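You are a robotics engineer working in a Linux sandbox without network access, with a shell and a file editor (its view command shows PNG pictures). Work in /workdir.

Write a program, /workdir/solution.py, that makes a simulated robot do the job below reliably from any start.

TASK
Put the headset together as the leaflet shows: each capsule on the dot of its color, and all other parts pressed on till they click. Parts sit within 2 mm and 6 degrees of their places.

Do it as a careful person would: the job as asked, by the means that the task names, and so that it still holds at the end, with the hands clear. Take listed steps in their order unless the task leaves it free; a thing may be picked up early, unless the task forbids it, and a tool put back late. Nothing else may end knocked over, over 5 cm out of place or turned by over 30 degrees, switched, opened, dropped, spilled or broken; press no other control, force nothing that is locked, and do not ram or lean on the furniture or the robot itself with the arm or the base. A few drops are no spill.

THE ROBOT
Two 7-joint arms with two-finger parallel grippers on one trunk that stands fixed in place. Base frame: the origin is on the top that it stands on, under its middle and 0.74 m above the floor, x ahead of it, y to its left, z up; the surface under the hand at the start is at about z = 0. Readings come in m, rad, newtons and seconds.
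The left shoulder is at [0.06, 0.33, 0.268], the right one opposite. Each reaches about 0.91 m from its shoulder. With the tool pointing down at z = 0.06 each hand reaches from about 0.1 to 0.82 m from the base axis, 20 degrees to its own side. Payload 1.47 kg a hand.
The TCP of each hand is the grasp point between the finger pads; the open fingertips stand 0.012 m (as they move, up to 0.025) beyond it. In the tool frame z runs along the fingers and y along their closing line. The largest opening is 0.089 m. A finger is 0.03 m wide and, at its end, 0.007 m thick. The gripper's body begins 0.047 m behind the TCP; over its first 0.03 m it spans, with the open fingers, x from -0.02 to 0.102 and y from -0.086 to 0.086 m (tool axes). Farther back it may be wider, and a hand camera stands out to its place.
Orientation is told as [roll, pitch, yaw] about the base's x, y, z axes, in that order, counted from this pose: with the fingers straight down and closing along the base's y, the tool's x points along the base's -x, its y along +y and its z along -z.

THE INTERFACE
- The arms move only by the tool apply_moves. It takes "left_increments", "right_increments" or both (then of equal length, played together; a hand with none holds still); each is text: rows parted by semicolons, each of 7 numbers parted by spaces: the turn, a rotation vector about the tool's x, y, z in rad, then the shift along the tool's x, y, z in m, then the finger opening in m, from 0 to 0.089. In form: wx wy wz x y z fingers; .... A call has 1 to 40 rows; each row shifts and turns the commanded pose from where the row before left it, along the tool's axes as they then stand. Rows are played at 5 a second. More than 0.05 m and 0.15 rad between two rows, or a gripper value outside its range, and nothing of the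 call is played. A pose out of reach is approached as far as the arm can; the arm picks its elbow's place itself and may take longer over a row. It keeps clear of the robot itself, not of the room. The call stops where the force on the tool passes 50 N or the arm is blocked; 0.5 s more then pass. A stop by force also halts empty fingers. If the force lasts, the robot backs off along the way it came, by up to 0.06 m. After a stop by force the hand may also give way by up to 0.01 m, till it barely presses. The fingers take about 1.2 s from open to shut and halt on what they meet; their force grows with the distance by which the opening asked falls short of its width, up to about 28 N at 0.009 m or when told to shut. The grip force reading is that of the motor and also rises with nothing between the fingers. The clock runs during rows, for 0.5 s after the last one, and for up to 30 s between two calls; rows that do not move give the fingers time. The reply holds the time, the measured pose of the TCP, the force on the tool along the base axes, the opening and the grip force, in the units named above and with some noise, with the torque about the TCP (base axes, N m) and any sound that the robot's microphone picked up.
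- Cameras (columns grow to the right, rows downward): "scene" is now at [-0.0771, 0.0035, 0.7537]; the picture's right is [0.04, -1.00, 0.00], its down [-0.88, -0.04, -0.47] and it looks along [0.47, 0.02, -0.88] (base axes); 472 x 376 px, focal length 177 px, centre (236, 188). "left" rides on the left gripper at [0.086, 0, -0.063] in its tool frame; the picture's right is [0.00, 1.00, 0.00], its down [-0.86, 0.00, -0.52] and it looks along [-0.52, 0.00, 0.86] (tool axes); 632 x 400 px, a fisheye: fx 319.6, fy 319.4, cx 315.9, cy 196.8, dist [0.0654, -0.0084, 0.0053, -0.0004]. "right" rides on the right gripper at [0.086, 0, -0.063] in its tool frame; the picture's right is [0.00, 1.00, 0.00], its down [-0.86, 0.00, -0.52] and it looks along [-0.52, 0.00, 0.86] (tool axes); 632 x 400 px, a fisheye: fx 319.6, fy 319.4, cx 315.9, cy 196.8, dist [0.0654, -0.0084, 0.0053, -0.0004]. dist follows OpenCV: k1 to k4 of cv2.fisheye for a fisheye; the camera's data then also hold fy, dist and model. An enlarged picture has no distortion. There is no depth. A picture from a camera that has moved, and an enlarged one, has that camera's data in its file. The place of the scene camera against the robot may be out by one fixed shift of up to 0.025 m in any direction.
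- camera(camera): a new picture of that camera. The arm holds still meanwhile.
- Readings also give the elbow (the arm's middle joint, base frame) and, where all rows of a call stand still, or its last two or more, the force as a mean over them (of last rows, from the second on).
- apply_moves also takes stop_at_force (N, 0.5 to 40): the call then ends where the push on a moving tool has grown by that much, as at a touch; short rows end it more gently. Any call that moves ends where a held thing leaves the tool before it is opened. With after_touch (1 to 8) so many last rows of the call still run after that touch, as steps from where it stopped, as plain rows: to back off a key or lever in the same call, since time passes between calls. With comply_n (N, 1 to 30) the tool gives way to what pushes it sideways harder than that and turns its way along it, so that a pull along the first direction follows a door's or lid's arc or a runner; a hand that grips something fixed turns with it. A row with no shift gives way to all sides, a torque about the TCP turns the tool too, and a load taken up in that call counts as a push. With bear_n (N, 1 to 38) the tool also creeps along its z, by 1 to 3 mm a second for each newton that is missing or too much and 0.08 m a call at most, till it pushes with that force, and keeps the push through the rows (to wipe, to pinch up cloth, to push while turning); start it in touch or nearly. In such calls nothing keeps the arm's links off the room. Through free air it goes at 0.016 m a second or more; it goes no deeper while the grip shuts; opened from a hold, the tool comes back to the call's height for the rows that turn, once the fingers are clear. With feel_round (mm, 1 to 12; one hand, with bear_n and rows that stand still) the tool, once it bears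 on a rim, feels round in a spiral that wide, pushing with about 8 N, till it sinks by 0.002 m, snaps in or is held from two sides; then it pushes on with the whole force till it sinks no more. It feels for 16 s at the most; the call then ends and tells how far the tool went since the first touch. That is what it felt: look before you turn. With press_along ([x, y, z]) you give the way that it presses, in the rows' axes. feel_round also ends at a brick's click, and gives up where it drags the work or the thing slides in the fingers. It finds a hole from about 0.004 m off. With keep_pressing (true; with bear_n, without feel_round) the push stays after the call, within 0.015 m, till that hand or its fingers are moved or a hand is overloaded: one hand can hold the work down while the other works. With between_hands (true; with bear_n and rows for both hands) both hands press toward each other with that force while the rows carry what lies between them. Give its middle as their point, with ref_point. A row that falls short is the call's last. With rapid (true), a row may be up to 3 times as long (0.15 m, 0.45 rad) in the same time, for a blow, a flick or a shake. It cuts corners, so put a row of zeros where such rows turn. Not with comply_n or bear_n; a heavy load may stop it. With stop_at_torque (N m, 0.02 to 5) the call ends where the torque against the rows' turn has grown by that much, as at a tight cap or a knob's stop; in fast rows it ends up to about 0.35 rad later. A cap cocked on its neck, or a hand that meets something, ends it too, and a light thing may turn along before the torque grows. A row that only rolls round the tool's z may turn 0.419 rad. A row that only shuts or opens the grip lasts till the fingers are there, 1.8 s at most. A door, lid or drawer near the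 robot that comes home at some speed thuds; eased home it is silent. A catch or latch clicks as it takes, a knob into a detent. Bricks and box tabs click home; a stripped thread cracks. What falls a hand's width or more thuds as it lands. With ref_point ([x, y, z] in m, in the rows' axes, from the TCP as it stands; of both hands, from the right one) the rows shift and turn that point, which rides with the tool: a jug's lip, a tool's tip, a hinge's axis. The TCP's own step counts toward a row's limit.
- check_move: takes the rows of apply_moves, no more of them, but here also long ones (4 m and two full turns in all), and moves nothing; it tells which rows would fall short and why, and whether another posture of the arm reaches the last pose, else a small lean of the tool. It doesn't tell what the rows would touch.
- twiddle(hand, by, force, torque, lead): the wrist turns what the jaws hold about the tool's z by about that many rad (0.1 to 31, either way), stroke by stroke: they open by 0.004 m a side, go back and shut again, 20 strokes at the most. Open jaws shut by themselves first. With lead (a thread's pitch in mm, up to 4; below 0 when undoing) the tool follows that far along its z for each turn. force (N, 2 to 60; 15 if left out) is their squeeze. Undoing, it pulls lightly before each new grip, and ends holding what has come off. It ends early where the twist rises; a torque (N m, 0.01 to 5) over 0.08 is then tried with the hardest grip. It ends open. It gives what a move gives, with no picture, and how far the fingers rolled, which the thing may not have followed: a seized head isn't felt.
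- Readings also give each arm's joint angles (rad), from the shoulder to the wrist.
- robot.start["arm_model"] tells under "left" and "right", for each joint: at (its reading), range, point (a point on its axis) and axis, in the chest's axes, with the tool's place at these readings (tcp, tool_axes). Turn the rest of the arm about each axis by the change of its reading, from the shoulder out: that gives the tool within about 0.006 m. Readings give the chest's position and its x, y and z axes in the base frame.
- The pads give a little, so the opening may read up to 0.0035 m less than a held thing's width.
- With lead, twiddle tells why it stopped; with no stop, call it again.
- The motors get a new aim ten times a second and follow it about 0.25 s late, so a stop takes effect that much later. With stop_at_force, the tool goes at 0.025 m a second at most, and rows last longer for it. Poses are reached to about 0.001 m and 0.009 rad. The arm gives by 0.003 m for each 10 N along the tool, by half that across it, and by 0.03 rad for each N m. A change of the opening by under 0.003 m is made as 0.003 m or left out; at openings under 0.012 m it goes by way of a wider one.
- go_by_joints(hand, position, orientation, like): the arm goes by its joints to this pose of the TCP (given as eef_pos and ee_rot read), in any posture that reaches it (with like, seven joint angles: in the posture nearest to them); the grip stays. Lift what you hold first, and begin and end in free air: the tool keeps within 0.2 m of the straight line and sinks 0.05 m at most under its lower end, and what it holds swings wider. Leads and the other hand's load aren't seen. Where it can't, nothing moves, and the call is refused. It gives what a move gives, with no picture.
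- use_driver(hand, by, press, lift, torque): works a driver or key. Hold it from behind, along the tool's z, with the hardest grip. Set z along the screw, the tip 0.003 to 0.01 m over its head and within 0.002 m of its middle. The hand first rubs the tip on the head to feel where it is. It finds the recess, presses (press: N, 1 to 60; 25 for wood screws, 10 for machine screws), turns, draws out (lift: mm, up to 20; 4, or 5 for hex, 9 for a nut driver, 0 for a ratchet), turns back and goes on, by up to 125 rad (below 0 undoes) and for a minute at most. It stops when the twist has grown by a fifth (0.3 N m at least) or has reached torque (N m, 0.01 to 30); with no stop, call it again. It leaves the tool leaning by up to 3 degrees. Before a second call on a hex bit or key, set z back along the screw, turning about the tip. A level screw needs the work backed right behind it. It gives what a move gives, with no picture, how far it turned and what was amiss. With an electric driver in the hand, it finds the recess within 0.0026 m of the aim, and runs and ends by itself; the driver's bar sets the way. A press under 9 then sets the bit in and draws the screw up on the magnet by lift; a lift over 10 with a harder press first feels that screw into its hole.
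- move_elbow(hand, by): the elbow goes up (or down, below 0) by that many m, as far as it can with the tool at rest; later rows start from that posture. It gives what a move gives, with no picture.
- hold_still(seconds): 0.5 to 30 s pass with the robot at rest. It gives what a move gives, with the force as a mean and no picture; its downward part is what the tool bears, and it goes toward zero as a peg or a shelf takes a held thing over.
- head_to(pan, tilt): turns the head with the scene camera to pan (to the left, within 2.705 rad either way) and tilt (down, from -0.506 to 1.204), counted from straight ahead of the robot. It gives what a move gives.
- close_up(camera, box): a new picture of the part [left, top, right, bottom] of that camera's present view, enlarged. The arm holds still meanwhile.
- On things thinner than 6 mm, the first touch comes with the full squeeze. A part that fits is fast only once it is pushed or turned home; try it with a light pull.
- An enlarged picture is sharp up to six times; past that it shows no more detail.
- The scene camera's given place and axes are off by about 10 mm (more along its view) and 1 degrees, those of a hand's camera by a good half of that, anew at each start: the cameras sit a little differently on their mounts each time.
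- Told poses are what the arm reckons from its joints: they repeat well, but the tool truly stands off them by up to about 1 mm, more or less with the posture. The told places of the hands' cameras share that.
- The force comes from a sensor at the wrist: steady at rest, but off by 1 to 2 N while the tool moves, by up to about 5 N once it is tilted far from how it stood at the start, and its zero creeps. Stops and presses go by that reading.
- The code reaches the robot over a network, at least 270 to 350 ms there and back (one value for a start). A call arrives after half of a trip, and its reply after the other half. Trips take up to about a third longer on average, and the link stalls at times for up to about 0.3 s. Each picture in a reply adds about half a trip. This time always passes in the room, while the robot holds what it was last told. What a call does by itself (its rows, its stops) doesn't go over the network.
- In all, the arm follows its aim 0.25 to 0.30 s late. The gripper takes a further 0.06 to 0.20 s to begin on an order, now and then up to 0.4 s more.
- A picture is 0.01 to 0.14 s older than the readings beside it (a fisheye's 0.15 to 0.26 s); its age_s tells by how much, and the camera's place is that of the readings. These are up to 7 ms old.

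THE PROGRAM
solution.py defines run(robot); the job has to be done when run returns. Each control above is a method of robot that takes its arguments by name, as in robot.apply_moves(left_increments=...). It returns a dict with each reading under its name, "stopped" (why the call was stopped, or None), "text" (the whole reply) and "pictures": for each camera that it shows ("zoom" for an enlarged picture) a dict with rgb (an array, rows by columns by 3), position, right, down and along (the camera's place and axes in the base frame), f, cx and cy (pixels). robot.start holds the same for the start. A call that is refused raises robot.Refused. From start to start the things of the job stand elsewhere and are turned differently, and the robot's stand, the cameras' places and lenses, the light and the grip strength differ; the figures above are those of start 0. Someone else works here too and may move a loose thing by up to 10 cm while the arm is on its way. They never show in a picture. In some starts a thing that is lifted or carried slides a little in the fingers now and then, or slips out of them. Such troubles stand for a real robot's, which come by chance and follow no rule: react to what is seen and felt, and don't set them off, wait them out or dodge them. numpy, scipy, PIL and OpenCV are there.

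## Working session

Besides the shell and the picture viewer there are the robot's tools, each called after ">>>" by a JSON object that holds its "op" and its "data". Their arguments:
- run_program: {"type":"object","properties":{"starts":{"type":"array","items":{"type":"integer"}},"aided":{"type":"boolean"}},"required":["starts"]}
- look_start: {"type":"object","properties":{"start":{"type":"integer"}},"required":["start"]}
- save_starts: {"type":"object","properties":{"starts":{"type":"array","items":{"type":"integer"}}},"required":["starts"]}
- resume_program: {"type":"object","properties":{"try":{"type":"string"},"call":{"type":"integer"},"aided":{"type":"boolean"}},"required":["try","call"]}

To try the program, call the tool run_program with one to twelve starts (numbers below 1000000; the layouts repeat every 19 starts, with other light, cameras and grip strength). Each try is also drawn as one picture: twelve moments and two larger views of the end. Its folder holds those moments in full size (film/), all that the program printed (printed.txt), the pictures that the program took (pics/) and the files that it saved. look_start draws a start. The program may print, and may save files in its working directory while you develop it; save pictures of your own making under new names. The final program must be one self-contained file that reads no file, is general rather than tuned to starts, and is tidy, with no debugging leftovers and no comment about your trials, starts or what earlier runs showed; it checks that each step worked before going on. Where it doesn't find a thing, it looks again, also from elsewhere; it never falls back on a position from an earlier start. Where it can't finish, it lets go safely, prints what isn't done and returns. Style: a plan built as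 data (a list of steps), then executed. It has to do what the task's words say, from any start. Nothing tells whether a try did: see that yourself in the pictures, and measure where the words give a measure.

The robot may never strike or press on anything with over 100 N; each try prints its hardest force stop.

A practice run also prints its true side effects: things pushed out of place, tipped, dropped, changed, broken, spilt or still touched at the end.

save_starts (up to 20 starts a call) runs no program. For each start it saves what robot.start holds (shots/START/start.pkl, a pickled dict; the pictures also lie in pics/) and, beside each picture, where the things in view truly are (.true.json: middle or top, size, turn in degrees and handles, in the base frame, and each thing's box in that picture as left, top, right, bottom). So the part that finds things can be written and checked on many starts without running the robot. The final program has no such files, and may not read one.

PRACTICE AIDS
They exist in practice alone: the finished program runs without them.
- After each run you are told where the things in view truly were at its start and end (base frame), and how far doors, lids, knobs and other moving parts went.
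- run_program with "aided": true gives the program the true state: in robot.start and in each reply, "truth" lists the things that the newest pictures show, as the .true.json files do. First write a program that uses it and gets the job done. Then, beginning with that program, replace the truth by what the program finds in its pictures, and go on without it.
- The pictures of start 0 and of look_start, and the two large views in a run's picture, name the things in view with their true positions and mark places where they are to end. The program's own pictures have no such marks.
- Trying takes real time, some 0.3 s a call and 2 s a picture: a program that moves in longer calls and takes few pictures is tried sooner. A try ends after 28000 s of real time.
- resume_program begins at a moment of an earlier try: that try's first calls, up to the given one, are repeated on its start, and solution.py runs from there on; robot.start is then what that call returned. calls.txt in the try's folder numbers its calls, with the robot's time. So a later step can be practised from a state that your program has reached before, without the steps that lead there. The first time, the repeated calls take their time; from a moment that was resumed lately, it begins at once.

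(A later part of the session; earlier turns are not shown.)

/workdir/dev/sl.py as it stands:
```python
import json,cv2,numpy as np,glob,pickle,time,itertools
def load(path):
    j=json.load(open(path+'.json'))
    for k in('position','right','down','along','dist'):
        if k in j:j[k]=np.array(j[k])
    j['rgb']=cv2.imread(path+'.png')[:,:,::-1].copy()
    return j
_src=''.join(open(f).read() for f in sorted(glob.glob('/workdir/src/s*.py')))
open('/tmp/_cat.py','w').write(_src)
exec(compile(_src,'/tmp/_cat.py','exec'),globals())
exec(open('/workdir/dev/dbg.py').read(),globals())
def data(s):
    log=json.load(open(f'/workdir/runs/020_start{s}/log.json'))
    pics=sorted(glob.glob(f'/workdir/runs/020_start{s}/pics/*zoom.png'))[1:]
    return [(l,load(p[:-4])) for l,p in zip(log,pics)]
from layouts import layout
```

```bash
cd /workdir; for s in 39 60 42 45 46 49 51 58 67; do echo "== $s"; awk '/place foam/{f=1} f' runs/040_start$s/log.txt | grep -E "load q|sink|height|heard (snap|pop)|fit foam|setback|fingers" | cut -c1-130 | sed 's/: the force on the tool changed by as much as was asked//'; done
```

```text
== 39
[1323s c705]     load q0.69/68 shift [ 0.3 -0.  -0. ] tilt 0.00
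[1328s c707]    sink 5 N -> False at -0.1 [296.   91.7  63.4] clicks 4 F[-0.5  0.1 -0.4]
[1337s c712]    sink 4 N -> False at -0.1 [295.5  90.5  43.2] clicks 4 F[0.  0.4 0.2]
[1337s c713]    height 13.5 (by hand 13.5)
[1348s c721]     fit foam r4/32 q0.66/98 [296.   90.   13.8] y-0.07 moved 0.4
[1353s c723]    sink 5 N -> False at 1.0 [296.6  90.   66.2] clicks 4 F[0.  0.2 0.5]
[1356s c724]     ! 10 (left hand) | heard snap
[1356s c724]    sink 9 N -> True at 7.6 [297.   89.5  58.3] clicks 5 F[ 0.  -0.8  1.5]
== 60
[774s c389]     load q0.70/69 shift [ 0.7 -0.1 -0. ] tilt 0.00
[780s c391]    sink 5 N -> False at -0.3 [434.1 131.2  62.6] clicks 1 F[ 0.9 -0.1  0. ]
[789s c396]    sink 4 N -> False at -0.7 [433.7 130.1  42. ] clicks 1 F[ 0.4 -0.1  0. ]
[789s c397]    height 13.9 (by hand 12.9)
[800s c405]     fit foam r4/32 q0.73/98 [433.6 130.   13.8] y3.09 moved 1.3
[805s c407]    sink 5 N -> False at 0.7 [434.1 130.7  65.9] clicks 1 F[ 1.  -0.1  0.2]
[808s c408]     ! 11 (right hand) | heard snap
[808s c408]    sink 9 N -> True at 7.8 [434.7 131.7  58.5] clicks 2 F[0.8 0.8 1.5]
== 42
[698s c397]     load q0.67/69 shift [ 0.6 -0.1 -0. ] tilt 0.00
[703s c399]    sink 5 N -> False at -0.2 [171.3  23.   63.5] clicks 3 F[0.7 0.4 0. ]
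[709s c402]     ! 10 (left hand) | heard snap
[709s c402]    sink 4 N -> True at 5.6 [171.2  22.4  49.1] clicks 4 F[0.4 0.8 1.3]
[710s c403]    sink 4 N -> True at 5.7 [171.2  22.2  49.2] clicks 4 F[0.5 0.6 1.4]
[710s c404]    height 17.3 (by hand 19.3)
[734s c419]     fit foam r4/32 q0.66/98 [173.8  21.5  13.8] y-1.95 moved 3.0
== 45
[621s c345]     load q0.63/68 shift [ 1.  -0.2 -0. ] tilt 0.00
[626s c347]    sink 5 N -> False at -0.1 [362.7 165.3  63.1] clicks 2 F[ 0.  -0.4 -0.4]
[634s c351]    sink 4 N -> False at 0.8 [363.6 165.2  43.8] clicks 2 F[ 0.  -0.4 -0.3]
[634s c352]    height 14.4 (by hand 14.4)
[644s c360]     fit foam r4/32 q0.67/98 [362.7 164.   13.8] y-2.91 moved 0.6
[650s c362]    sink 5 N -> False at 0.2 [362.  164.   65.4] clicks 2 F[ 0.  -0.3 -0.4]
[652s c363]     ! 10 (right hand) | heard snap
[652s c363]    sink 9 N -> True at 7.8 [362.  164.6  58.5] clicks 3 F[-0.3  0.2  1.2]
== 46
[750s c405]     load q0.71/70 shift [ 0.3 -0.1 -0. ] tilt 0.01
[755s c407]    sink 5 N -> False at -0.5 [104.2  15.8  62.9] clicks 0 F[-0.1 -0.4  0.1]
[761s c410]    sink 4 N -> False at -0.5 [103.7  16.2  42.7] clicks 0 F[-0.2  0.   1.1]
[761s c411]    height 13.1 (by hand 13.1)
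[772s c419]     fit foam r4/32 q0.73/98 [103.4  15.9  13.8] y-1.31 moved 0.3
[777s c421]    sink 5 N -> False at 0.4 [102.5  16.5  65.6] clicks 0 F[-0.5 -0.2  0.4]
[780s c422]     ! 8 (right hand) | heard snap
[780s c422]    sink 9 N -> True at 7.4 [102.6  16.8  58.1] clicks 1 F[-0.6  0.4  1.4]
== 49
[571s c307]     load q0.68/71 shift [ 0.4  0.  -0. ] tilt 0.01
[576s c309]    sink 5 N -> False at 1.2 [406.4 -35.8  64.7] clicks 2 F[ 0.1 -0.8  0.5]
[582s c312]     ! 11 (left hand) | heard snap
[582s c312]    sink 4 N -> True at 5.4 [407.4 -36.5  48.7] clicks 3 F[ 0.3 -0.6  1.9]
[584s c313]    sink 4 N -> False at -0.5 [406.9 -35.8  42.8] clicks 3 F[ 0.2 -0.9  1.5]
[584s c314]    height 11.1 (by hand 13.1)
[594s c322]     fit foam r4/32 q0.75/98 [406.5 -34.9  13.8] y0.16 moved 1.0
== 51
[513s c293]     load q0.56/67 shift [ 0.9 -0.  -0. ] tilt 0.00
[518s c295]    sink 5 N -> False at -0.5 [224.3   4.7  62.2] clicks 3 F[-0.2  0.1 -0.2]
[525s c298]    sink 4 N -> False at 0.1 [224.2   5.   42.6] clicks 3 F[0.  0.6 1. ]
[525s c299]    height 13.2 (by hand 13.7)
[535s c307]     fit foam r4/32 q0.70/98 [224.3   4.8  13.8] y-1.69 moved 1.6
[540s c309]    sink 5 N -> False at 0.3 [224.3   2.9  65.5] clicks 3 F[0.  0.1 0.2]
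[543s c310]     ! 9 (right hand) | heard snap
[543s c310]    sink 9 N -> True at 7.5 [224.2   3.8  58.2] clicks 4 F[-1.   0.   2.4]
== 58
[654s c355]     load q0.63/70 shift [ 0.1  0.  -0. ] tilt 0.00
[659s c357]    sink 5 N -> False at 0.5 [294.7  96.1  63.5] clicks 2 F[-0.5  0.1  0.6]
[667s c361]    sink 4 N -> False at -0.0 [294.8  95.9  42.8] clicks 2 F[-0.4  0.1  0.6]
[667s c362]    height 14.6 (by hand 13.6)
[678s c370]     fit foam r4/32 q0.84/98 [293.7  96.6  13.8] y-0.09 moved 1.8
[683s c372]    sink 5 N -> False at 0.2 [294.8  95.8  65.4] clicks 2 F[-0.2  0.9  0.5]
[686s c373]     ! 10 (left hand) | heard snap
[686s c373]    sink 9 N -> True at 7.0 [295.2  94.6  57.7] clicks 3 F[-0.9 -0.1  2.6]
== 67
[706s c394]     load q0.83/69 shift [ 0.1  0.  -0. ] tilt 0.00
[712s c396]    sink 5 N -> False at -0.9 [221.2 127.8  63. ] clicks 4 F[ 0.5  0.1 -0.9]
[718s c399]    sink 4 N -> False at -0.3 [221.2 127.7  43.4] clicks 4 F[ 0.6 -0.2 -0.9]
[718s c400]    height 13.8 (by hand 13.3)
[728s c408]     fit foam r4/32 q0.71/98 [220.9 126.9  13.8] y-2.90 moved 0.4
[733s c410]    sink 5 N -> False at -0.1 [220.7 126.6  65.1] clicks 4 F[ 0.4  0.1 -1. ]
[736s c411]     ! 9 (right hand) | heard snap
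[736s c411]    sink 9 N -> True at 7.6 [220.6 127.1  58.3] clicks 5 F[0.6 0.7 0.3]
```

```bash
cd /workdir; awk '/pick cushion/{f=1} /pick boom/{f=0} f' runs/040_start39/log.txt | grep -v -E "guess|approach|missing" | head -90 | cut -c1-150 | sed 's/: the force on the tool changed by as much as was asked//'
```

```text
[431s c216]  pick cushion [265.2 -55.4  -0. ] y-0.00
[446s c225]    picture 31 right [264.9 -56.6  72.2] y-1.84 open 70.7
[446s c225]     fit cushion r12/250 q0.77/168 [266.2 -56.4  -0. ] y-0.00 moved 1.4
[451s c227]    sink 5 N -> False at -0.6 [266.5 -55.8  26. ] clicks 0 F[ 0.1 -0.5  0.1]
[454s c228]    fingers 49 -> 51.1 0.0 N
[455s c230]    picture 32 right [266.5 -55.4  26.5] y-1.82 open 47.2
[455s c230]     fit cushion r4/250 q0.62/161 [266.2 -55.5  -0. ] y-1.83 moved 0.9
[457s c231] setback at cushion onto the blue dot: the grip on the cushion is not right
[460s c232]  pick cushion [266.2 -56.4  -0. ] y-1.83
[460s c232]    no path right [267.  -55.7  90.7] y-1.82 -> [ -90.  -589.8  330. ] y1.05
[477s c241]    picture 33 left [266.  -56.6  72. ] y0.78 open 71.3
[477s c241]     fit cushion r12/250 q0.77/168 [266.3 -55.5  -0. ] y-1.83 moved 0.9
[482s c243]    sink 5 N -> False at -0.5 [265.9 -55.7  26.1] clicks 2 F[ 0.  -0.2  0.4]
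[486s c245]    fingers 49 -> 50.4 3.5 N
[486s c246]    picture 34 left [266.  -56.   26.7] y0.79 open 50.4
[486s c246]     fit cushion r4/250 q0.52/155 [265.8 -56.2  -0. ] y0.79 moved 0.8
[489s c247]  place cushion onto the blue dot
[489s c247]    no path right [ 318.9 -179.3  330.5] y-2.61 -> [ -90.  -589.8  330. ] y1.05
[492s c249]     ! 1 (left hand): the held thing left the tool | heard None
[492s c249] setback at cushion onto the blue dot: the cushion has left the fingers
[506s c257]    picture 35 right [255.5   7.6 300.3] y-2.09 t0.20 open 88.7
[506s c257]     found cushion q0.92/175 [257.8 -45.2   0. ] y0.95
[506s c257]  examine cushion [257.8 -45.2   0. ] y0.95
[537s c262]    picture 36 right [274.2 -16.8  98.4] y-2.10 t0.26 open 88.7
[544s c267]    picture 37 right [233.8 -20.8  99.2] y-0.78 t0.26 open 88.7
[544s c267]     examined cushion q0.84/348 [257.7 -46.3   0. ] y-0.00
[544s c267]  pick cushion [257.7 -46.3   0. ] y-0.00
[544s c267]    no path right [233.8 -20.8  99.2] y-0.78 t0.26 -> [ -90.  -589.8  330. ] y1.05
[576s c276]    picture 38 left [257.6 -45.9  71.7] y2.36 open 71.6
[576s c276]     fit cushion r12/250 q0.60/168 [257.7 -46.    0. ] y-0.00 moved 0.4
[581s c278]    sink 5 N -> False at -0.9 [258.  -46.6  25.7] clicks 2 F[0.4 0.3 0.2]
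[584s c279]    fingers 49 -> 50.4 5.3 N
[585s c280]    fingers 49 -> 50.4 5.2 N
[585s c281]    picture 39 left [257.9 -46.6  26.1] y2.36 open 50.4
[585s c281]     fit cushion r4/250 q0.51/156 [257.3 -46.5   0. ] y2.36 moved 0.6
[588s c282]  place cushion onto the blue dot
[588s c282]    no path right [ 320.3 -179.9  329.9] y-2.61 -> [ -90.  -589.8  330. ] y1.05
[594s c287]    picture 40 left [257.9 191.9  91. ] y2.86 open 50.8
[594s c287]     load q0.61/156 shift [-0.2  0.1 -0. ] tilt 0.00
[594s c287]     fit frame r12/250 q0.72/427 [337.8 182.   -0. ] y-0.02 moved 2.0
[594s c287]     fit frame r1/34.7 q0.75/285 [337.8 182.   -0. ] y-0.02 moved 0.0
[600s c289]    sink 5 N -> False at 0.2 [288.3 183.4  59.3] clicks 2 F[-0.1  0.1  0.1]
[603s c291]    lined up [0.  0.6 0.3]
[604s c292]    fingers 53.5 -> 55.6 6.8 N
[606s c293]     ! 5 (left hand) | heard None
[606s c293]    sink 4 N -> True at 6.4 [288.5 184.   52.3] clicks 2 F[0.3 0.5 1. ]
[608s c294]     ! 3 (left hand) | heard None
[608s c294]    sink 4 N -> True at 6.3 [288.  184.2  52.2] clicks 2 F[0.2 0.3 0.9]
[608s c295]    picture 41 left [288.  184.2  52.2] y2.86 open 56.0
[608s c295]    height 37.6 (by hand 26.1)
[610s c296]    fingers 49 -> 56.0 26.4 N
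[616s c301]    picture 42 left [258.7 192.4  89.9] y2.85 open 56.0
[616s c301]     load q0.25/157 shift [-0.2  0.5  0. ] tilt 0.01
[616s c301] setback at cushion onto the blue dot: the cushion has slid in the fingers
[616s c301]  put down cushion near [258.3 192.3  63.8] y2.85
[628s c307]     ! 18 (left hand) | heard None
[628s c307]    sink 4 N -> True at 7.4 [179.2 152.3  32.5] clicks 2 F[0.5 0.3 0.8]
[632s c309]  examine cushion [178.3 152.3   0. ] y2.33
[639s c315]    picture 43 left [195.7 122.7  98.8] y2.09 t0.26 open 88.7
[665s c330]    picture 44 right [207.9 169.6  99.1] y-2.62 t0.26 open 88.7
[665s c330]     examined cushion q0.73/344 [178.5 152.3   0. ] y-0.00
[665s c330]  pick cushion [178.5 152.3   0. ] y-0.00
[708s c346]    picture 45 left [179.  152.   71.8] y2.10 open 70.7
[708s c346]     fit cushion r12/250 q0.63/168 [178.9 152.5   0. ] y-0.00 moved 0.4
[714s c348]    sink 5 N -> False at -0.8 [178.2 152.2  25.8] clicks 2 F[0.3 0.2 0.2]
[716s c349]    fingers 49 -> 50.8 4.7 N
[717s c350]    fingers 49 -> 50.8 4.9 N
[717s c351]    picture 46 left [178.4 152.3  26.3] y2.09 open 50.8
[717s c351]     fit cushion r4/250 q0.43/152 [178.4 152.3   0. ] y2.09 moved 0.5
[720s c352]  place cushion onto the blue dot
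[725s c357]    picture 47 left [261.5 198.8  89.7] y2.59 open 50.8
[725s c357]     load q0.56/154 shift [-0.1  0.6 -0. ] tilt 0.00
[725s c357]     fit frame r12/250 q0.67/539 [337. 183.  -0.] y-0.03 moved 1.5
[725s c357]     fit frame r1/34.7 q0.74/288 [337.1 183.   -0. ] y-0.03 moved 0.1
[731s c359]    sink 5 N -> False at 0.2 [287.2 185.4  59.5] clicks 2 F[ 0.4  0.2 -0.2]
[734s c361]    lined up [0.  0.3 0.1]
[736s c362]    fingers 53.5 -> 55.6 9.2 N
[738s c363]     ! 4 (left hand) | heard None
[738s c363]    sink 4 N -> True at 6.8 [287.6 184.9  52.9] clicks 2 F[-0.2 -0.1  0.6]
[739s c364]     ! 2 (left hand) | heard None
[739s c364]    sink 4 N -> True at 6.8 [287.8 184.8  52.9] clicks 2 F[-0.3  0.3  0.5]
[739s c365]    picture 48 left [287.8 184.8  52.9] y2.58 open 56.0
[739s c365]    height 37.1 (by hand 26.6)
[741s c366]    fingers 49 -> 56.0 26.7 N
[746s c371]    picture 49 left [261.6 200.3  90.7] y2.58 open 56.0
[746s c371]     load q0.24/156 shift [0.5 0.4 0. ] tilt 0.00
[746s c371] setback at cushion onto the blue dot: the cushion has slid in the fingers
[746s c371]  put down cushion near [261.6 200.4  64.4] y2.59
[757s c376]     ! 17 (left hand) | heard None
[757s c376]    sink 4 N -> True at 8.2 [181.8 120.1  33.5] clicks 2 F[0.1 0.4 0.9]
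```

```bash
cd /workdir; for s in 39 75 60 42 44 45 46 49 51 58 67 69; do echo "== $s"; awk '/pick cushion/{f=1} /pick boom/{f=0} f' runs/040_start$s/log.txt | grep -E "fingers [0-9]|load q|sink 4 N|height|heard (snap|pop)|fit cushion r4/250|setback|left the|picture.*open (4[5-9]|5[0-9])" | sed -E 's/^\[[0-9]+s c[0-9]+\] +//; s/: the force on the tool changed by as much as was asked//; s/\[[^]]*\]//g; s/picture ([0-9]+) (left|right).*open/p\1 o/; s/fingers /f/; s/fit cushion r4.250 (q[0-9.]+).*/\1/; s/load (q[0-9.]+).*/L\1/; s/sink 4 N -> (True|False) at ([-0-9.]+).*/\1@\2/; s/setback at cushion onto the (blue|red) dot: //' | tr '\n' ';' | cut -c1-900; echo; done
```

```text
== 39
f49 -> 51.1 0.0 N;p32 o 47.2;q0.62;the grip on the cushion is not right;f49 -> 50.4 3.5 N;p34 o 50.4;q0.52;! 1 (left hand): the held thing left the tool | heard None;the cushion has left the fingers;f49 -> 50.4 5.3 N;f49 -> 50.4 5.2 N;p39 o 50.4;q0.51;p40 o 50.8;Lq0.61;f53.5 -> 55.6 6.8 N;True@6.4;True@6.3;p41 o 56.0;height 37.6 (by hand 26.1);f49 -> 56.0 26.4 N;p42 o 56.0;Lq0.25;the cushion has slid in the fingers;True@7.4;f49 -> 50.8 4.7 N;f49 -> 50.8 4.9 N;p46 o 50.8;q0.43;p47 o 50.8;Lq0.56;f53.5 -> 55.6 9.2 N;True@6.8;True@6.8;p48 o 56.0;height 37.1 (by hand 26.6);f49 -> 56.0 26.7 N;p49 o 56.0;Lq0.24;the cushion has slid in the fingers;True@8.2;f49 -> 50.4 5.2 N;f49 -> 50.4 4.9 N;p53 o 50.4;q0.47;p54 o 50.4;Lq0.58;f53.5 -> 54.7 2.6 N;True@5.6;True@4.6;p55 o 55.6;height 22.4 (by hand 24.4);f49 -> 55.6 26.5 N;p56 o 55.6;Lq0.21;the cushion has slid in the fingers;True@4.8;f49 -> 50.8 7.

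== 75
f49 -> 52.0 6.6 N;f49 -> 52.0 6.6 N;p26 o 52.0;q0.50;p27 o 50.4;Lq0.46;the cushion has slid in the fingers;True@1.8;f49 -> 51.7 6.8 N;f49 -> 51.7 6.5 N;p31 o 51.7;q0.43;p32 o 51.1;Lq0.58;f53.5 -> 56.3 7.4 N;False@-0.1;p33 o 56.3;height 19.2 (by hand 19.7);! 10 (left hand) | heard snap;f49 -> 51.1 5.3 N;f49 -> 51.1 5.8 N;p36 o 51.1;q0.44;p37 o 51.1;Lq0.53;f53.5 -> 56.9 9.6 N;False@-0.4;p38 o 56.9;height 19.9 (by hand 19.4);! 12 (right hand) | heard snap;

== 60
! 1 (left hand): the held thing left the tool | heard None;f49 -> 50.4 3.7 N;p25 o 50.4;q0.60;p26 o 50.4;Lq0.74;True@10.1;True@10.1;p27 o 53.2;height 30.4 (by hand 29.9);p28 o 48.9;Lq0.24;the cushion has slid in the fingers;False@1.1;f49 -> 56.8 27.9 N;f49 -> 56.8 27.8 N;p35 o 56.8;True@1.0;f49 -> 50.0 5.6 N;f49 -> 50.0 5.5 N;p39 o 50.0;q0.52;p40 o 50.0;Lq0.55;f53.5 -> 56.0 9.8 N;False@0.2;p41 o 56.0;height 20.0 (by hand 20.0);! 13 (left hand) | heard snap;f49 -> 50.8 4.8 N;f49 -> 50.8 4.5 N;p44 o 50.8;q0.60;p45 o 50.8;Lq0.76;f53.5 -> 55.2 6.2 N;False@-0.2;p46 o 55.2;height 20.1 (by hand 19.6);! 13 (right hand) | heard snap;

== 42
f49 -> 50.7 7.0 N;f49 -> 50.7 6.8 N;p30 o 50.7;q0.52;p31 o 50.3;Lq0.46;f53.5 -> 56.2 9.2 N;True@0.1;p32 o 56.2;height 19.4 (by hand 19.9);! 12 (left hand) | heard snap;f49 -> 51.1 6.3 N;f49 -> 51.1 6.3 N;p35 o 51.1;q0.48;False@0.7;f49 -> 51.1 6.6 N;f49 -> 51.1 6.1 N;p37 o 51.1;q0.47;p38 o 50.7;Lq0.52;f53.5 -> 56.2 9.2 N;False@-0.1;p39 o 56.2;height 18.7 (by hand 19.7);! 12 (right hand) | heard snap;

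== 44
f49 -> 51.2 5.1 N;f49 -> 51.2 4.3 N;p23 o 51.2;q0.59;p24 o 51.2;Lq0.67;f53.5 -> 56.4 8.9 N;False@0.3;p25 o 56.4;height 20.6 (by hand 20.1);! 11 (left hand) | heard snap;f49 -> 50.8 6.6 N;f49 -> 51.2 5.9 N;p28 o 51.2;q0.50;p29 o 50.8;Lq0.50;f53.5 -> 56.4 9.6 N;True@3.1;False@0.8;p30 o 56.4;height 19.6 (by hand 20.6);! 13 (right hand) | heard snap;

== 45
the cushion is not where it was;f49 -> 50.8 5.0 N;f49 -> 50.8 5.4 N;p30 o 50.8;q0.41;p31 o 50.8;Lq0.46;f53.5 -> 56.0 6.4 N;False@-0.6;p32 o 55.6;height 19.2 (by hand 19.2);! 12 (left hand) | heard snap;f49 -> 51.1 6.7 N;f49 -> 50.8 5.9 N;p35 o 50.8;q0.59;p36 o 50.8;Lq0.67;f53.5 -> 54.4 3.7 N;True@4.7;True@4.4;p37 o 54.4;height 22.2 (by hand 24.2);! 11 (right hand) | heard snap;

== 46
f49 -> 50.4 7.7 N;f49 -> 50.4 5.2 N;p32 o 50.4;q0.48;True@1.2;f49 -> 50.4 5.1 N;f49 -> 50.4 5.2 N;p34 o 50.4;q0.53;p35 o 50.4;Lq0.53;f53.5 -> 56.4 9.8 N;False@0.3;p36 o 56.4;height 19.6 (by hand 20.1);! 12 (left hand) | heard snap;f49 -> 49.7 3.5 N;p39 o 49.7;q0.33;the grip on the cushion is not right;f49 -> 50.8 4.6 N;f49 -> 50.8 4.9 N;p41 o 50.8;q0.65;p42 o 50.8;Lq0.72;f53.5 -> 55.7 7.8 N;False@-0.3;p43 o 55.7;height 19.0 (by hand 19.5);! 12 (left hand) | heard snap;

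== 49
the cushion is not where it was;f49 -> 50.8 3.8 N;f49 -> 50.8 4.2 N;p25 o 50.8;q0.60;p26 o 50.4;Lq0.68;f53.5 -> 54.4 2.2 N;! 6 (right hand): the held thing left the tool | heard None;! 13 (right hand) | heard snap;f49 -> 50.8 5.6 N;f49 -> 50.8 5.8 N;p29 o 50.8;q0.56;p30 o 50.8;Lq0.50;f53.5 -> 56.9 11.7 N;False@0.1;p31 o 56.9;height 20.4 (by hand 19.9);! 14 (left hand) | heard snap;

== 51
f49 -> 50.8 5.4 N;f49 -> 50.8 4.3 N;p21 o 50.8;q0.50;p22 o 50.8;Lq0.64;f53.5 -> 54.7 2.8 N;True@5.2;! 4 (right hand): the held thing left the tool | heard None;! 12 (right hand) | heard snap;f49 -> 50.8 4.4 N;f49 -> 50.8 4.1 N;p25 o 50.8;q0.51;p26 o 50.4;Lq0.68;f53.5 -> 54.7 4.2 N;False@-0.0;p27 o 54.7;height 20.3 (by hand 19.8);! 13 (left hand) | heard snap;

== 58
f49 -> 51.3 6.0 N;f49 -> 51.3 5.7 N;p24 o 51.3;q0.52;p25 o 51.3;Lq0.50;f53.5 -> 55.8 2.8 N;True@4.4;True@4.0;p26 o 56.1;height 21.8 (by hand 23.8);! 14 (right hand) | heard snap;f49 -> 50.7 4.7 N;f49 -> 50.7 4.8 N;p29 o 50.7;q0.46;p30 o 50.7;Lq0.56;f53.5 -> 55.8 6.8 N;False@0.1;p31 o 55.8;height 20.4 (by hand 19.9);! 11 (left hand) | heard snap;

== 67
f49 -> 51.2 6.0 N;f49 -> 51.2 5.6 N;p33 o 51.2;q0.64;p34 o 50.9;Lq0.83;f53.5 -> 54.7 4.1 N;False@0.3;p35 o 54.7;height 20.6 (by hand 20.1);! 11 (left hand) | heard snap;f49 -> 50.9 5.2 N;f49 -> 50.9 5.6 N;p38 o 50.9;q0.57;p39 o 50.9;Lq0.63;f53.5 -> 57.0 9.2 N;False@-0.5;p40 o 57.0;height 19.8 (by hand 19.3);! 11 (right hand) | heard snap;

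== 69
f49 -> 50.8 6.0 N;f49 -> 50.8 5.9 N;p52 o 50.8;q0.58;p53 o 50.8;Lq0.77;f53.5 -> 54.9 3.7 N;True@3.7;False@2.3;p54 o 54.9;height 20.6 (by hand 22.1);! 12 (left hand) | heard snap;f49 -> 50.4 4.4 N;f49 -> 50.4 4.4 N;p57 o 50.4;q0.63;p58 o 50.4;Lq0.78;f53.5 -> 55.3 4.3 N;False@-0.3;p59 o 55.3;height 20.5 (by hand 19.5);! 13 (left hand) | heard snap;
```

```bash
cd /workdir; F='s/: the force on the tool changed by as much as was asked//'; awk '/pick cushion/{f=1} /pick boom/{f=0} f' runs/040_start60/log.txt | grep -v -E "guess|missing" | head -62 | cut -c1-130 | sed "$F"; echo ....; grep -n -B6 -A8 -E "passed|50 N|over 50|NOT THERE" runs/040_start58/log.txt | cut -c1-200 | head -50
```

```text
[313s c167]  pick cushion [126.8  -7.   -0. ] y0.00
[318s c170]   approach left cost 0.7 [126.8  -7.   26.6] y2.88 twist 1.1 reach 344
[320s c172]    picture 24 left [126.9  -7.6  71.9] y2.88 open 71.3
[320s c172]     fit cushion r12/250 q0.63/168 [125.8  -7.1  -0. ] y0.00 moved 1.1
[325s c174]    sink 5 N -> False at 1.0 [125.8  -6.9  27.6] clicks 2 F[ 0.5  0.  -0.5]
[328s c176]     ! 1 (left hand): the held thing left the tool | heard None
[330s c177]    fingers 49 -> 50.4 3.7 N
[330s c178]    picture 25 left [125.4  -7.1  28.4] y2.88 open 50.4
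[330s c178]     fit cushion r4/250 q0.60/159 [126.3  -7.6  -0. ] y2.88 moved 0.7
[332s c179]  place cushion onto the blue dot
[339s c183]   approach left cost 0.1 [437.4  33.   47.4] y3.09 twist 0.6 reach 481
[339s c184]    picture 26 left [406.8  33.6  92.7] y3.09 open 50.4
[339s c184]     load q0.74/158 shift [-0.1 -0.4 -0. ] tilt 0.01
[339s c184]     fit frame r12/250 q0.60/543 [389.4  33.2  -0. ] y3.11 moved 1.7
[339s c184]     fit frame r1/34.7 q0.64/288 [389.4  33.2  -0. ] y3.11 moved 0.0
[345s c186]    sink 5 N -> False at 0.0 [438.   31.3  61.4] clicks 2 F[ 0.3  0.  -0.5]
[347s c187]    lined up [ 0.  -0.1 -0.1]
[350s c189]     ! 3 (left hand) | heard None
[350s c189]    sink 4 N -> True at 10.1 [438.3  31.3  58.3] clicks 2 F[0.  0.4 1.2]
[352s c190]     ! 3 (left hand) | heard None
[352s c190]    sink 4 N -> True at 10.1 [438.5  31.   58.3] clicks 2 F[0.1 0.1 0.5]
[352s c191]    picture 27 left [438.5  31.   58.3] y3.10 open 53.2
[352s c191]    height 30.4 (by hand 29.9)
[360s c196]   approach left cost 0.1 [438.4  31.7  47.4] y3.10 twist 0.6 reach 482
[360s c197]    picture 28 left [408.6  33.2  91.9] y3.10 open 48.9
[360s c197]     load q0.24/160 shift [-0.3 -1.  -0. ] tilt 0.01
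[360s c197] setback at cushion onto the blue dot: the cushion has slid in the fingers
[360s c197]  put down cushion near [409.4  32.9  63.5] y3.10
[365s c200]   approach left cost 6.5 [328.5 113.4  28.4] y2.84 twist 0.4 reach 345
[370s c201]    sink 4 N -> False at 1.1 [328.  114.   28.5] clicks 2 F[ 0.3 -0.2 -0.4]
[373s c203]  examine cushion [329.4 112.9   0. ] y2.84
[380s c207]   approach left cost -0.8 [338.3  79.7  53.7] y1.83 t0.26 twist -0.6 reach 434
[381s c209]    picture 29 left [338.5  79.2  99.1] y1.83 t0.26 open 88.8
[388s c212]   approach left cost -0.4 [359.2 130.   53.7] y-2.62 t0.26 twist 1.1 reach 395
[389s c214]    picture 30 left [359.3 129.9  99. ] y-2.62 t0.26 open 88.8
[414s c219]    picture 31 left [359.2  79.1 299.7] y-3.04 t0.20 open 88.8
[414s c219]     kept frame q0.58/851 [388.7  32.6  -0. ] y3.11
[414s c219]     kept boom q0.59/458 [328.4 297.3  -0. ] y-0.12
[414s c219]     found cushion q0.87/154 [439.   29.4  12.9] y1.89 t0.05
[414s c219]  examine cushion [439.   29.4  12.9] y1.89 t0.05
[446s c222]   approach left cost -0.4 [447.6  -3.4  66.6] y1.83 t0.26 twist -0.6 reach 570
[447s c224]    picture 32 left [447.6  -2.8 111.7] y1.84 t0.26 open 88.8
[453s c227]   approach left cost 0.1 [409.   12.6  66.6] y0.52 t0.26 twist -1.9 reach 455
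[455s c229]    picture 33 left [409.2  12.7 111.4] y0.52 t0.26 open 88.8
[455s c229]     examined cushion q0.78/348 [439.9  31.6  19.7] y0.00
[455s c229]  pick cushion [439.9  31.6  19.7] y0.00
[476s c232]   approach left cost 0.1 [439.9  31.6  41.8] y1.83 twist -0.6 reach 483
[478s c234]    picture 34 left [439.3  31.3  87.3] y1.83 open 71.5
[478s c234]     free fit cushion r4 q0.76/170 [439.8  31.8  18.8] y-0.00 low 18.7 moved 0.9
[485s c236]    sink 5 N -> False at -0.7 [440.9  31.6  40.2] clicks 2 F[ 0.4  0.1 -0.4]
[487s c237]    fingers 49 -> 56.8 27.9 N
[488s c238]    fingers 49 -> 56.8 27.8 N
[488s c239]    picture 35 left [440.4  32.2  40.2] y1.84 open 56.8
[488s c239]     free fit cushion r4 q0.67/165 [440.7  31.3  19.4] y-0.00 low 19.2 moved 1.1
[491s c240]  put down cushion near [439.8  31.8  18.8] y-0.00
[496s c243]   approach left cost 5.8 [359.3 112.6  21.7] y2.10 twist -0.4 reach 369
[501s c244]     ! 19 (left hand) | heard None
[501s c244]    sink 4 N -> True at 1.0 [359.4 111.9  21.7] clicks 2 F[0.3 0.  0.2]
[504s c246]  examine cushion [359.8 111.8   0. ] y0.26
[510s c250]   approach left cost -1.0 [377.   82.   53.7] y2.09 t0.26 twist -0.4 reach 468
[511s c252]    picture 36 left [376.9  82.1  98.7] y2.10 t0.26 open 88.8
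[518s c255]   approach left cost 0.0 [335.6  87.5  53.7] y0.79 t0.26 twist -1.6 reach 369
....
143-[350s c182] done: grille onto the red dot
144-[350s c182]  pick cushion [270.4 -52.6  -0. ] y-0.00
145-[364s c189]   approach right cost 0.3 [270.4 -52.6  26.6] y-1.31 twist 0.9 reach 348
146-[366s c191]    picture 23 right [271.3 -52.5  71.7] y-1.31 open 70.7
147-[366s c191]     fit cushion r12/250 q0.65/166 [266.6 -56.2  -0. ] y0.00 moved 5.2
148-[371s c193]    sink 5 N -> False at 0.3 [265.9 -56.4  26.9] clicks 1 F[ 0.3 -0.1  0.7]
149:[373s c194]     ! 1 (right hand): the force on the tool passed its limit at 50 N (the readings are from after the stop) | heard None
150-[374s c195]    fingers 49 -> 51.3 6.0 N
151-[375s c196]    fingers 49 -> 51.3 5.7 N
152-[375s c197]    picture 24 right [267.4 -55.1  28.7] y-1.31 open 51.3
153-[375s c197]     fit cushion r4/250 q0.52/157 [267.  -55.2  -0. ] y-1.31 moved 1.1
154-[378s c198]  place cushion onto the blue dot
155-[391s c205]   approach right cost 0.2 [281.1 192.8  47.7] y-1.41 twist 0.6 reach 568
156-[391s c206]    picture 25 right [285.3 162.4  92.5] y-1.41 open 51.3
157-[391s c206]     load q0.50/155 shift [ 0.1 -0.2 -0. ] tilt 0.00
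```

```bash
cd /workdir; cat dev/ov.py; ls runs/040_start60/pics | head -5; grep -n -E "^ *(18[6-9]|19[0-7])\b" runs/040_start60/calls.txt | cut -c1-260
```

```text
"""ov.py RUN cols scale n n n: overlays of the last fits in these pictures -> /tmp/a.png"""
import sys; sys.path.insert(0,'/workdir/dev')
from sl import *
KINDS={k.name:k for k in (BLUE_CAPSULE,RED_CAPSULE,GRILLE,CUSHION,FOAM,BOOM,FRAME)}
class Run:
    def __init__(s,name):
        s.dir=glob.glob(f'/workdir/runs/{name}')[0]; s.V=json.load(open(s.dir+'/views.json'))
        s.pics=sorted(glob.glob(s.dir+'/pics/*zoom.png'),key=lambda f:int(f.split('/')[-1].split('_')[0]))
    def view(s,n):
        d=s.V.get(str(n))
        P=lambda a:Pose(a[0],np.array(a[1]))
        v=View(load(s.pics[n][:-4]),P(d['place']),[(fingers_shape(d['opening'],.8),P(d['hand'])*SIDEWAYS)]); v.hand=P(d['hand'])
        v.fits=[(f[0],P(f[1:3]),f[3]) for f in d['fits']]
        return v
    def held(s,n):
        for k in range(n,0,-1):
            for f in s.V.get(str(k),{'fits':[]})['fits']:
                if k<n and f[0] in KINDS and f[0]!='frame' and abs(f[1][2])<.5: return f[0]
def draw(v,items,tag='',dots=True):
    im=np.clip(255*(v.image/255.)**0.6,0,255).astype('u1')
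    for shape,pose in items if dots else []:
        pts,tan=v.outline(shape,pose)
        if not len(pts): continue
        px,nr=v.trace(pts,tan,pose); off,cl=v.nearest_edges(px,nr,3)
        for p,o,c in zip(px,off,cl):
            cv2.circle(im,tuple((np.clip(p,-1e4,1e4)*16).round().astype(int).tolist()),18,(0,255,0) if abs(o)<1 and c>.4 else (255,255,0) if c>.4 else (255,0,255),-1,cv2.LINE_AA,4)
    im=cv2.resize(im[::-1,::-1],(632,632)); cv2.putText(im,tag,(5,30),0,.9,(0,200,255),2); return im
def sheet(ims,cols,scale=1,out='/tmp/a.png'):
    ims=ims+[ims[0]*0]*(-len(ims)%cols)
    cv2.imwrite(out,cv2.resize(np.vstack([np.hstack(ims[i:i+cols]) for i in range(0,len(ims),cols)])[:,:,::-1],None,fx=scale,fy=scale,interpolation=cv2.INTER_AREA))
if __name__=='__main__':
    r=Run(sys.argv[1]); ims=[]
    for a in sys.argv[4:]:
        n=int(a.rstrip('r'))
        if a.endswith('r') or str(n) not in r.V:
            im=cv2.resize((255*(cv2.imread(r.pics[n])[::-1,::-1,::-1]/255.)**.6).astype('u1'),(632,632)); cv2.putText(im,str(n),(5,30),0,.9,(0,200,255),2); ims.append(im); continue
        v=r.view(n); last={(r.held(n) if k=='load' else k):(p*Pose(KINDS[r.held(n)].mounting.pivot).inverse() if k=='load' else p) for k,p,q in v.fits}
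        ims.append(draw(v,[(KINDS[k].shape,p) for k,p in last.items()],str(n)))
    sheet(ims,int(sys.argv[2]),float(sys.argv[3]))
000_left.json
000_left.png
000_right.json
000_right.png
000_scene.json
186:186 345.2 s apply_moves
187:187 346.6 s apply_moves
188:188 348.4 s apply_moves
189:189 350.0 s apply_moves
190:190 351.5 s apply_moves
191:191 351.9 s close_up
192:192 353.8 s apply_moves
193:193 355.9 s apply_moves
194:194 356.7 s check_move
195:195 358.1 s apply_moves
196:196 359.7 s apply_moves
197:197 360.1 s close_up
```

```bash
cd /workdir; python3 dev/ov.py runs/040_start60 3 0.8 26r 27r 28r 2>&1 | tail -3
```

```text
    s.dir=glob.glob(f'/workdir/runs/{name}')[0]; s.V=json.load(open(s.dir+'/views.json'))
          ~~~~~~~~~~~~~~~~~~~~~~~~~~~~~~~~~~^^^
IndexError: list index out of range
```

```bash
cd /workdir; python3 dev/ov.py 040_start60 3 0.8 26r 27r 28r 2>&1 | tail -3
```

```text
(no output)
```

View /tmp/a.png

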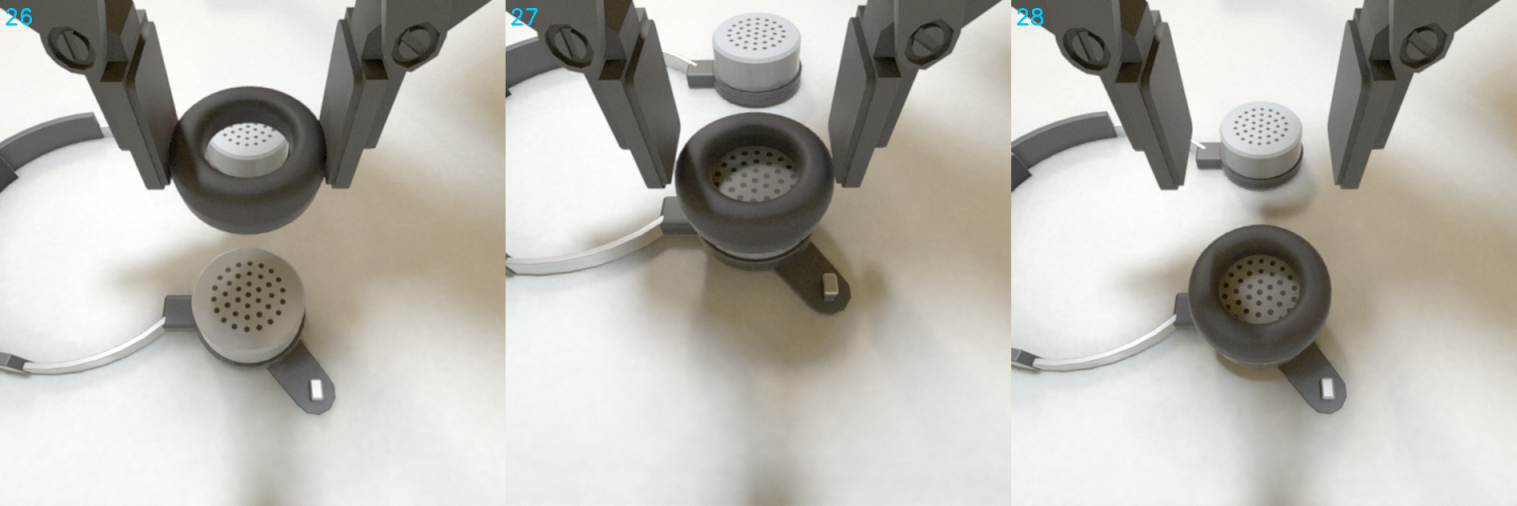

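```bash
cd /workdir; F='s/: the force on the tool changed by as much as was asked//'; awk '/pick boom|shift boom/{f=1} /pick foam|shift foam/{f=0} f' runs/040_start75/log.txt | grep -v -E "guess|missing|kept" | cut -c1-150 | sed "$F" | head -100
```

```text
[563s c296]  shift boom from [103.4 175.5   0. ] y-1.29
[563s c296]  pick boom [103.4 175.5   0. ] y-1.29
[563s c296]    no path left [446.6 434.3 329.8] y-2.88 -> [ 46.8 105.3  72.4] y-2.03
[563s c296]    no path left [446.6 434.3 329.8] y-2.88 -> [ 46.8 105.3  72.4] y-2.03
[563s c296]    no path left [446.6 434.3 329.8] y-2.88 -> [ 46.8 105.3  72.4] y-2.03
[563s c296]    no path left [446.6 434.3 329.8] y-2.88 -> [ 46.8 105.3  72.4] y-2.03
[563s c296]    no path left [446.6 434.3 329.8] y-2.88 -> [ 46.8 105.3  72.4] y-2.03
[563s c296] setback at boom onto the peg: no hand gets there
[563s c296]  shift boom from [103.4 175.5   0. ] y-1.29
[563s c296]  pick boom [103.4 175.5   0. ] y-1.29
[570s c299]   approach right cost 4.6 [ 46.8 105.3  27.4] y-2.03 twist -0.5 reach 435
[571s c301]    picture 40 right [ 46.3 105.   72.4] y-2.02 open 31.1
[571s c301]     fit boom r12/250 q0.59/428 [101.3 176.2  -0. ] y-1.29 moved 2.2
[577s c303]    sink 5 N -> False at -0.7 [ 44.8 106.1  26.7] clicks 3 F[ 0.1  0.3 -0.4]
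[579s c304]    fingers 0 -> 16.7 27.4 N
[580s c305]    fingers 0 -> 16.7 27.6 N
[580s c306]    picture 41 right [ 44.9 105.9  26.5] y-2.03 open 16.7
[580s c306]     fit boom r4/250 q0.45/363 [102.5 176.2  -0. ] y-1.30 moved 0.8
[583s c307]     ! 6 (right hand): the held thing left the tool | heard None
[583s c307] setback at boom onto the peg: the boom has left the fingers
[583s c308]    cannot follow right [ 360. -330.  330.] y3.14 7 right hand would fall short: row 1, 2, 3 (row 1: the arm would meet the other arm; shor
[583s c309]    cannot follow right [ 360. -330.  330.] y3.14 7 right hand would fall short: row 1, 2, 3 (row 1: the arm would meet the other arm; shor
[583s c310]    cannot follow right [ 360. -330.  330.] y3.14 3 right hand would fall short: row 1, 2, 3 (row 1: the arm would meet the other arm; shor
[583s c311]    cannot follow right [ 349.8 -407.6  330. ] y2.88 7 right hand would fall short: row 1, 2, 3 (row 1: the arm would meet the other arm; s
[583s c312]    cannot follow right [ 349.8 -407.6  330. ] y2.88 7 right hand would fall short: row 1, 2, 3 (row 1: the arm would meet the other arm; s
[583s c313]    cannot follow right [ 349.8 -407.6  330. ] y2.88 3 right hand would fall short: row 1, 2 (row 1: the arm would meet the other arm; shor
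[583s c314]    cannot follow right [ 460. -330.  330.] y3.14 3 right hand would fall short: row 1, 2, 3 (row 1: the arm would meet the other arm; shor
[583s c315]    cannot follow right [ 460. -330.  330.] y3.14 7 right hand would fall short: row 1, 2, 3 (row 1: the arm would meet the other arm; shor
[583s c316]    cannot follow right [ 460. -330.  330.] y3.14 7 right hand would fall short: row 1, 2, 3 (row 1: the arm would meet the other arm; shor
[583s c317]    cannot follow right [ 319.8 -480.   330. ] y2.62 8 right hand would fall short: row 1, 2, 3 (row 1: the arm would meet the other arm; s
[583s c318]    cannot follow right [ 319.8 -480.   330. ] y2.62 8 right hand would fall short: row 1, 2, 3 (row 1: the arm would meet the other arm; s
[583s c319]    cannot follow right [ 446.4 -433.5  330. ] y2.88 7 right hand would fall short: row 1, 2, 3 (row 1: the arm would meet the other arm; s
[583s c320]    cannot follow right [ 446.4 -433.5  330. ] y2.88 7 right hand would fall short: row 1, 2, 3 (row 1: the arm would meet the other arm; s
[583s c321]    cannot follow right [ 446.4 -433.5  330. ] y2.88 3 right hand would fall short: row 1, 2, 3 (row 1: the arm would meet the other arm; s
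[583s c322]    cannot follow right [ 272.1 -542.1  330. ] y2.36 8 right hand would fall short: row 1, 2, 3 (row 1: the arm would meet the other arm; s
[583s c323]    cannot follow right [ 272.1 -542.1  330. ] y2.36 8 right hand would fall short: row 1, 2, 3 (row 1: the arm would meet the other arm; s
[583s c324]    cannot follow right [ -90.  -589.8  330. ] y1.05 11 right hand would fall short: row 1, 2, 3 (row 1: the arm would meet the other arm; 
[583s c325]    cannot follow right [ -90.  -589.8  330. ] y1.05 11 right hand would fall short: row 1, 2, 3 (row 1: the arm would meet the other arm; 
[583s c326]    cannot follow right [ 210.  -589.8  330. ] y2.09 9 right hand would fall short: row 1, 2, 3 (row 1: the arm would meet the other arm; s
[583s c327]    cannot follow right [ 210.  -589.8  330. ] y2.09 9 right hand would fall short: row 1, 2, 3 (row 1: the arm would meet the other arm; s
[583s c328]    cannot follow left [195.   96.2 300. ] y2.09 t0.20 6 left hand would fall short: row 7 (row 7: the arm would meet the other arm; short 
[583s c329]    cannot follow right [ 360. -330.  330.] y3.14 7 right hand would fall short: row 1, 2, 3 (row 1: the arm would meet the other arm; shor
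[583s c330]    cannot follow right [ 360. -330.  330.] y3.14 7 right hand would fall short: row 1, 2, 3 (row 1: the arm would meet the other arm; shor
[583s c331]    cannot follow right [ 360. -330.  330.] y3.14 3 right hand would fall short: row 1, 2, 3 (row 1: the arm would meet the other arm; shor
[583s c332]    cannot follow right [ 349.8 -407.6  330. ] y2.88 7 right hand would fall short: row 1, 2, 3 (row 1: the arm would meet the other arm; s
[583s c333]    cannot follow right [ 349.8 -407.6  330. ] y2.88 7 right hand would fall short: row 1, 2, 3 (row 1: the arm would meet the other arm; s
[583s c334]    cannot follow right [ 349.8 -407.6  330. ] y2.88 3 right hand would fall short: row 1, 2 (row 1: the arm would meet the other arm; shor
[583s c335]    cannot follow right [ 460. -330.  330.] y3.14 3 right hand would fall short: row 1, 2, 3 (row 1: the arm would meet the other arm; shor
[583s c336]    cannot follow right [ 460. -330.  330.] y3.14 7 right hand would fall short: row 1, 2, 3 (row 1: the arm would meet the other arm; shor
[583s c337]    cannot follow right [ 460. -330.  330.] y3.14 7 right hand would fall short: row 1, 2, 3 (row 1: the arm would meet the other arm; shor
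[583s c338]    cannot follow right [ 319.8 -480.   330. ] y2.62 8 right hand would fall short: row 1, 2, 3 (row 1: the arm would meet the other arm; s
[583s c339]    cannot follow right [ 319.8 -480.   330. ] y2.62 8 right hand would fall short: row 1, 2, 3 (row 1: the arm would meet the other arm; s
[583s c340]    cannot follow right [ 446.4 -433.5  330. ] y2.88 7 right hand would fall short: row 1, 2, 3 (row 1: the arm would meet the other arm; s
[583s c341]    cannot follow right [ 446.4 -433.5  330. ] y2.88 7 right hand would fall short: row 1, 2, 3 (row 1: the arm would meet the other arm; s
[583s c342]    cannot follow right [ 446.4 -433.5  330. ] y2.88 3 right hand would fall short: row 1, 2, 3 (row 1: the arm would meet the other arm; s
[583s c343]    cannot follow right [ 272.1 -542.1  330. ] y2.36 8 right hand would fall short: row 1, 2, 3 (row 1: the arm would meet the other arm; s
[583s c344]    cannot follow right [ 272.1 -542.1  330. ] y2.36 8 right hand would fall short: row 1, 2, 3 (row 1: the arm would meet the other arm; s
[583s c345]    cannot follow right [ -90.  -589.8  330. ] y1.05 11 right hand would fall short: row 1, 2, 3 (row 1: the arm would meet the other arm; 
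[583s c346]    cannot follow right [ -90.  -589.8  330. ] y1.05 11 right hand would fall short: row 1, 2, 3 (row 1: the arm would meet the other arm; 
[583s c347]    cannot follow right [ 210.  -589.8  330. ] y2.09 9 right hand would fall short: row 1, 2, 3 (row 1: the arm would meet the other arm; s
[583s c348]    cannot follow right [ 210.  -589.8  330. ] y2.09 9 right hand would fall short: row 1, 2, 3 (row 1: the arm would meet the other arm; s
[583s c349]    cannot follow left [195.   96.2 300. ] y2.09 t0.20 6 left hand would fall short: row 7 (row 7: the arm would meet the other arm; short 
[583s c350]    cannot follow right [ 360. -330.  330.] y3.14 7 right hand would fall short: row 1, 2, 3 (row 1: the arm would meet the other arm; shor
[583s c351]    cannot follow right [ 360. -330.  330.] y3.14 7 right hand would fall short: row 1, 2, 3 (row 1: the arm would meet the other arm; shor
[583s c352]    cannot follow right [ 360. -330.  330.] y3.14 3 right hand would fall short: row 1, 2, 3 (row 1: the arm would meet the other arm; shor
[583s c353]    cannot follow right [ 349.8 -407.6  330. ] y2.88 7 right hand would fall short: row 1, 2, 3 (row 1: the arm would meet the other arm; s
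[583s c354]    cannot follow right [ 349.8 -407.6  330. ] y2.88 7 right hand would fall short: row 1, 2, 3 (row 1: the arm would meet the other arm; s
[583s c355]    cannot follow right [ 349.8 -407.6  330. ] y2.88 3 right hand would fall short: row 1, 2 (row 1: the arm would meet the other arm; shor
[583s c356]    cannot follow right [ 460. -330.  330.] y3.14 3 right hand would fall short: row 1, 2, 3 (row 1: the arm would meet the other arm; shor
[583s c357]    cannot follow right [ 460. -330.  330.] y3.14 7 right hand would fall short: row 1, 2, 3 (row 1: the arm would meet the other arm; shor
[583s c358]    cannot follow right [ 460. -330.  330.] y3.14 7 right hand would fall short: row 1, 2, 3 (row 1: the arm would meet the other arm; shor
[583s c359]    cannot follow right [ 319.8 -480.   330. ] y2.62 8 right hand would fall short: row 1, 2, 3 (row 1: the arm would meet the other arm; s
[583s c360]    cannot follow right [ 319.8 -480.   330. ] y2.62 8 right hand would fall short: row 1, 2, 3 (row 1: the arm would meet the other arm; s
[583s c361]    cannot follow right [ 446.4 -433.5  330. ] y2.88 7 right hand would fall short: row 1, 2, 3 (row 1: the arm would meet the other arm; s
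[583s c362]    cannot follow right [ 446.4 -433.5  330. ] y2.88 7 right hand would fall short: row 1, 2, 3 (row 1: the arm would meet the other arm; s
[583s c363]    cannot follow right [ 446.4 -433.5  330. ] y2.88 3 right hand would fall short: row 1, 2, 3 (row 1: the arm would meet the other arm; s
[583s c364]    cannot follow right [ 272.1 -542.1  330. ] y2.36 8 right hand would fall short: row 1, 2, 3 (row 1: the arm would meet the other arm; s
[583s c365]    cannot follow right [ 272.1 -542.1  330. ] y2.36 8 right hand would fall short: row 1, 2, 3 (row 1: the arm would meet the other arm; s
[583s c366]    cannot follow right [ -90.  -589.8  330. ] y1.05 11 right hand would fall short: row 1, 2, 3 (row 1: the arm would meet the other arm; 
[583s c367]    cannot follow right [ -90.  -589.8  330. ] y1.05 11 right hand would fall short: row 1, 2, 3 (row 1: the arm would meet the other arm; 
[583s c368]    cannot follow right [ 210.  -589.8  330. ] y2.09 9 right hand would fall short: row 1, 2, 3 (row 1: the arm would meet the other arm; s
[583s c369]    cannot follow right [ 210.  -589.8  330. ] y2.09 9 right hand would fall short: row 1, 2, 3 (row 1: the arm would meet the other arm; s
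[583s c370]    cannot follow left [195.   96.2 300. ] y2.09 t0.20 6 left hand would fall short: row 6 (row 6: the arm would meet the other arm; short 
[583s c371]    cannot follow right [ 360. -330.  330.] y3.14 7 right hand would fall short: row 1, 2, 3 (row 1: the arm would meet the other arm; shor
[583s c372]    cannot follow right [ 360. -330.  330.] y3.14 7 right hand would fall short: row 1, 2, 3 (row 1: the arm would meet the other arm; shor
[583s c373]    cannot follow right [ 360. -330.  330.] y3.14 3 right hand would fall short: row 1, 2, 3 (row 1: the arm would meet the other arm; shor
[583s c374]    cannot follow right [ 349.8 -407.6  330. ] y2.88 7 right hand would fall short: row 1, 2, 3 (row 1: the arm would meet the other arm; s
[583s c375]    cannot follow right [ 349.8 -407.6  330. ] y2.88 7 right hand would fall short: row 1, 2, 3 (row 1: the arm would meet the other arm; s
[583s c376]    cannot follow right [ 349.8 -407.6  330. ] y2.88 3 right hand would fall short: row 1, 2 (row 1: the arm would meet the other arm; shor
[583s c377]    cannot follow right [ 460. -330.  330.] y3.14 3 right hand would fall short: row 1, 2, 3 (row 1: the arm would meet the other arm; shor
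[583s c378]    cannot follow right [ 460. -330.  330.] y3.14 7 right hand would fall short: row 1, 2, 3 (row 1: the arm would meet the other arm; shor
[583s c379]    cannot follow right [ 460. -330.  330.] y3.14 7 right hand would fall short: row 1, 2, 3 (row 1: the arm would meet the other arm; shor
[583s c380]    cannot follow right [ 319.8 -480.   330. ] y2.62 8 right hand would fall short: row 1, 2, 3 (row 1: the arm would meet the other arm; s
[583s c381]    cannot follow right [ 319.8 -480.   330. ] y2.62 8 right hand would fall short: row 1, 2, 3 (row 1: the arm would meet the other arm; s
[583s c382]    cannot follow right [ 446.4 -433.5  330. ] y2.88 7 right hand would fall short: row 1, 2, 3 (row 1: the arm would meet the other arm; s
[583s c383]    cannot follow right [ 446.4 -433.5  330. ] y2.88 7 right hand would fall short: row 1, 2, 3 (row 1: the arm would meet the other arm; s
[583s c384]    cannot follow right [ 446.4 -433.5  330. ] y2.88 3 right hand would fall short: row 1, 2, 3 (row 1: the arm would meet the other arm; s
[583s c385]    cannot follow right [ 272.1 -542.1  330. ] y2.36 8 right hand would fall short: row 1, 2, 3 (row 1: the arm would meet the other arm; s
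[583s c386]    cannot follow right [ 272.1 -542.1  330. ] y2.36 8 right hand would fall short: row 1, 2, 3 (row 1: the arm would meet the other arm; s
[583s c387]    cannot follow right [ -90.  -589.8  330. ] y1.05 11 right hand would fall short: row 1, 2, 3 (row 1: the arm would meet the other arm; 
```

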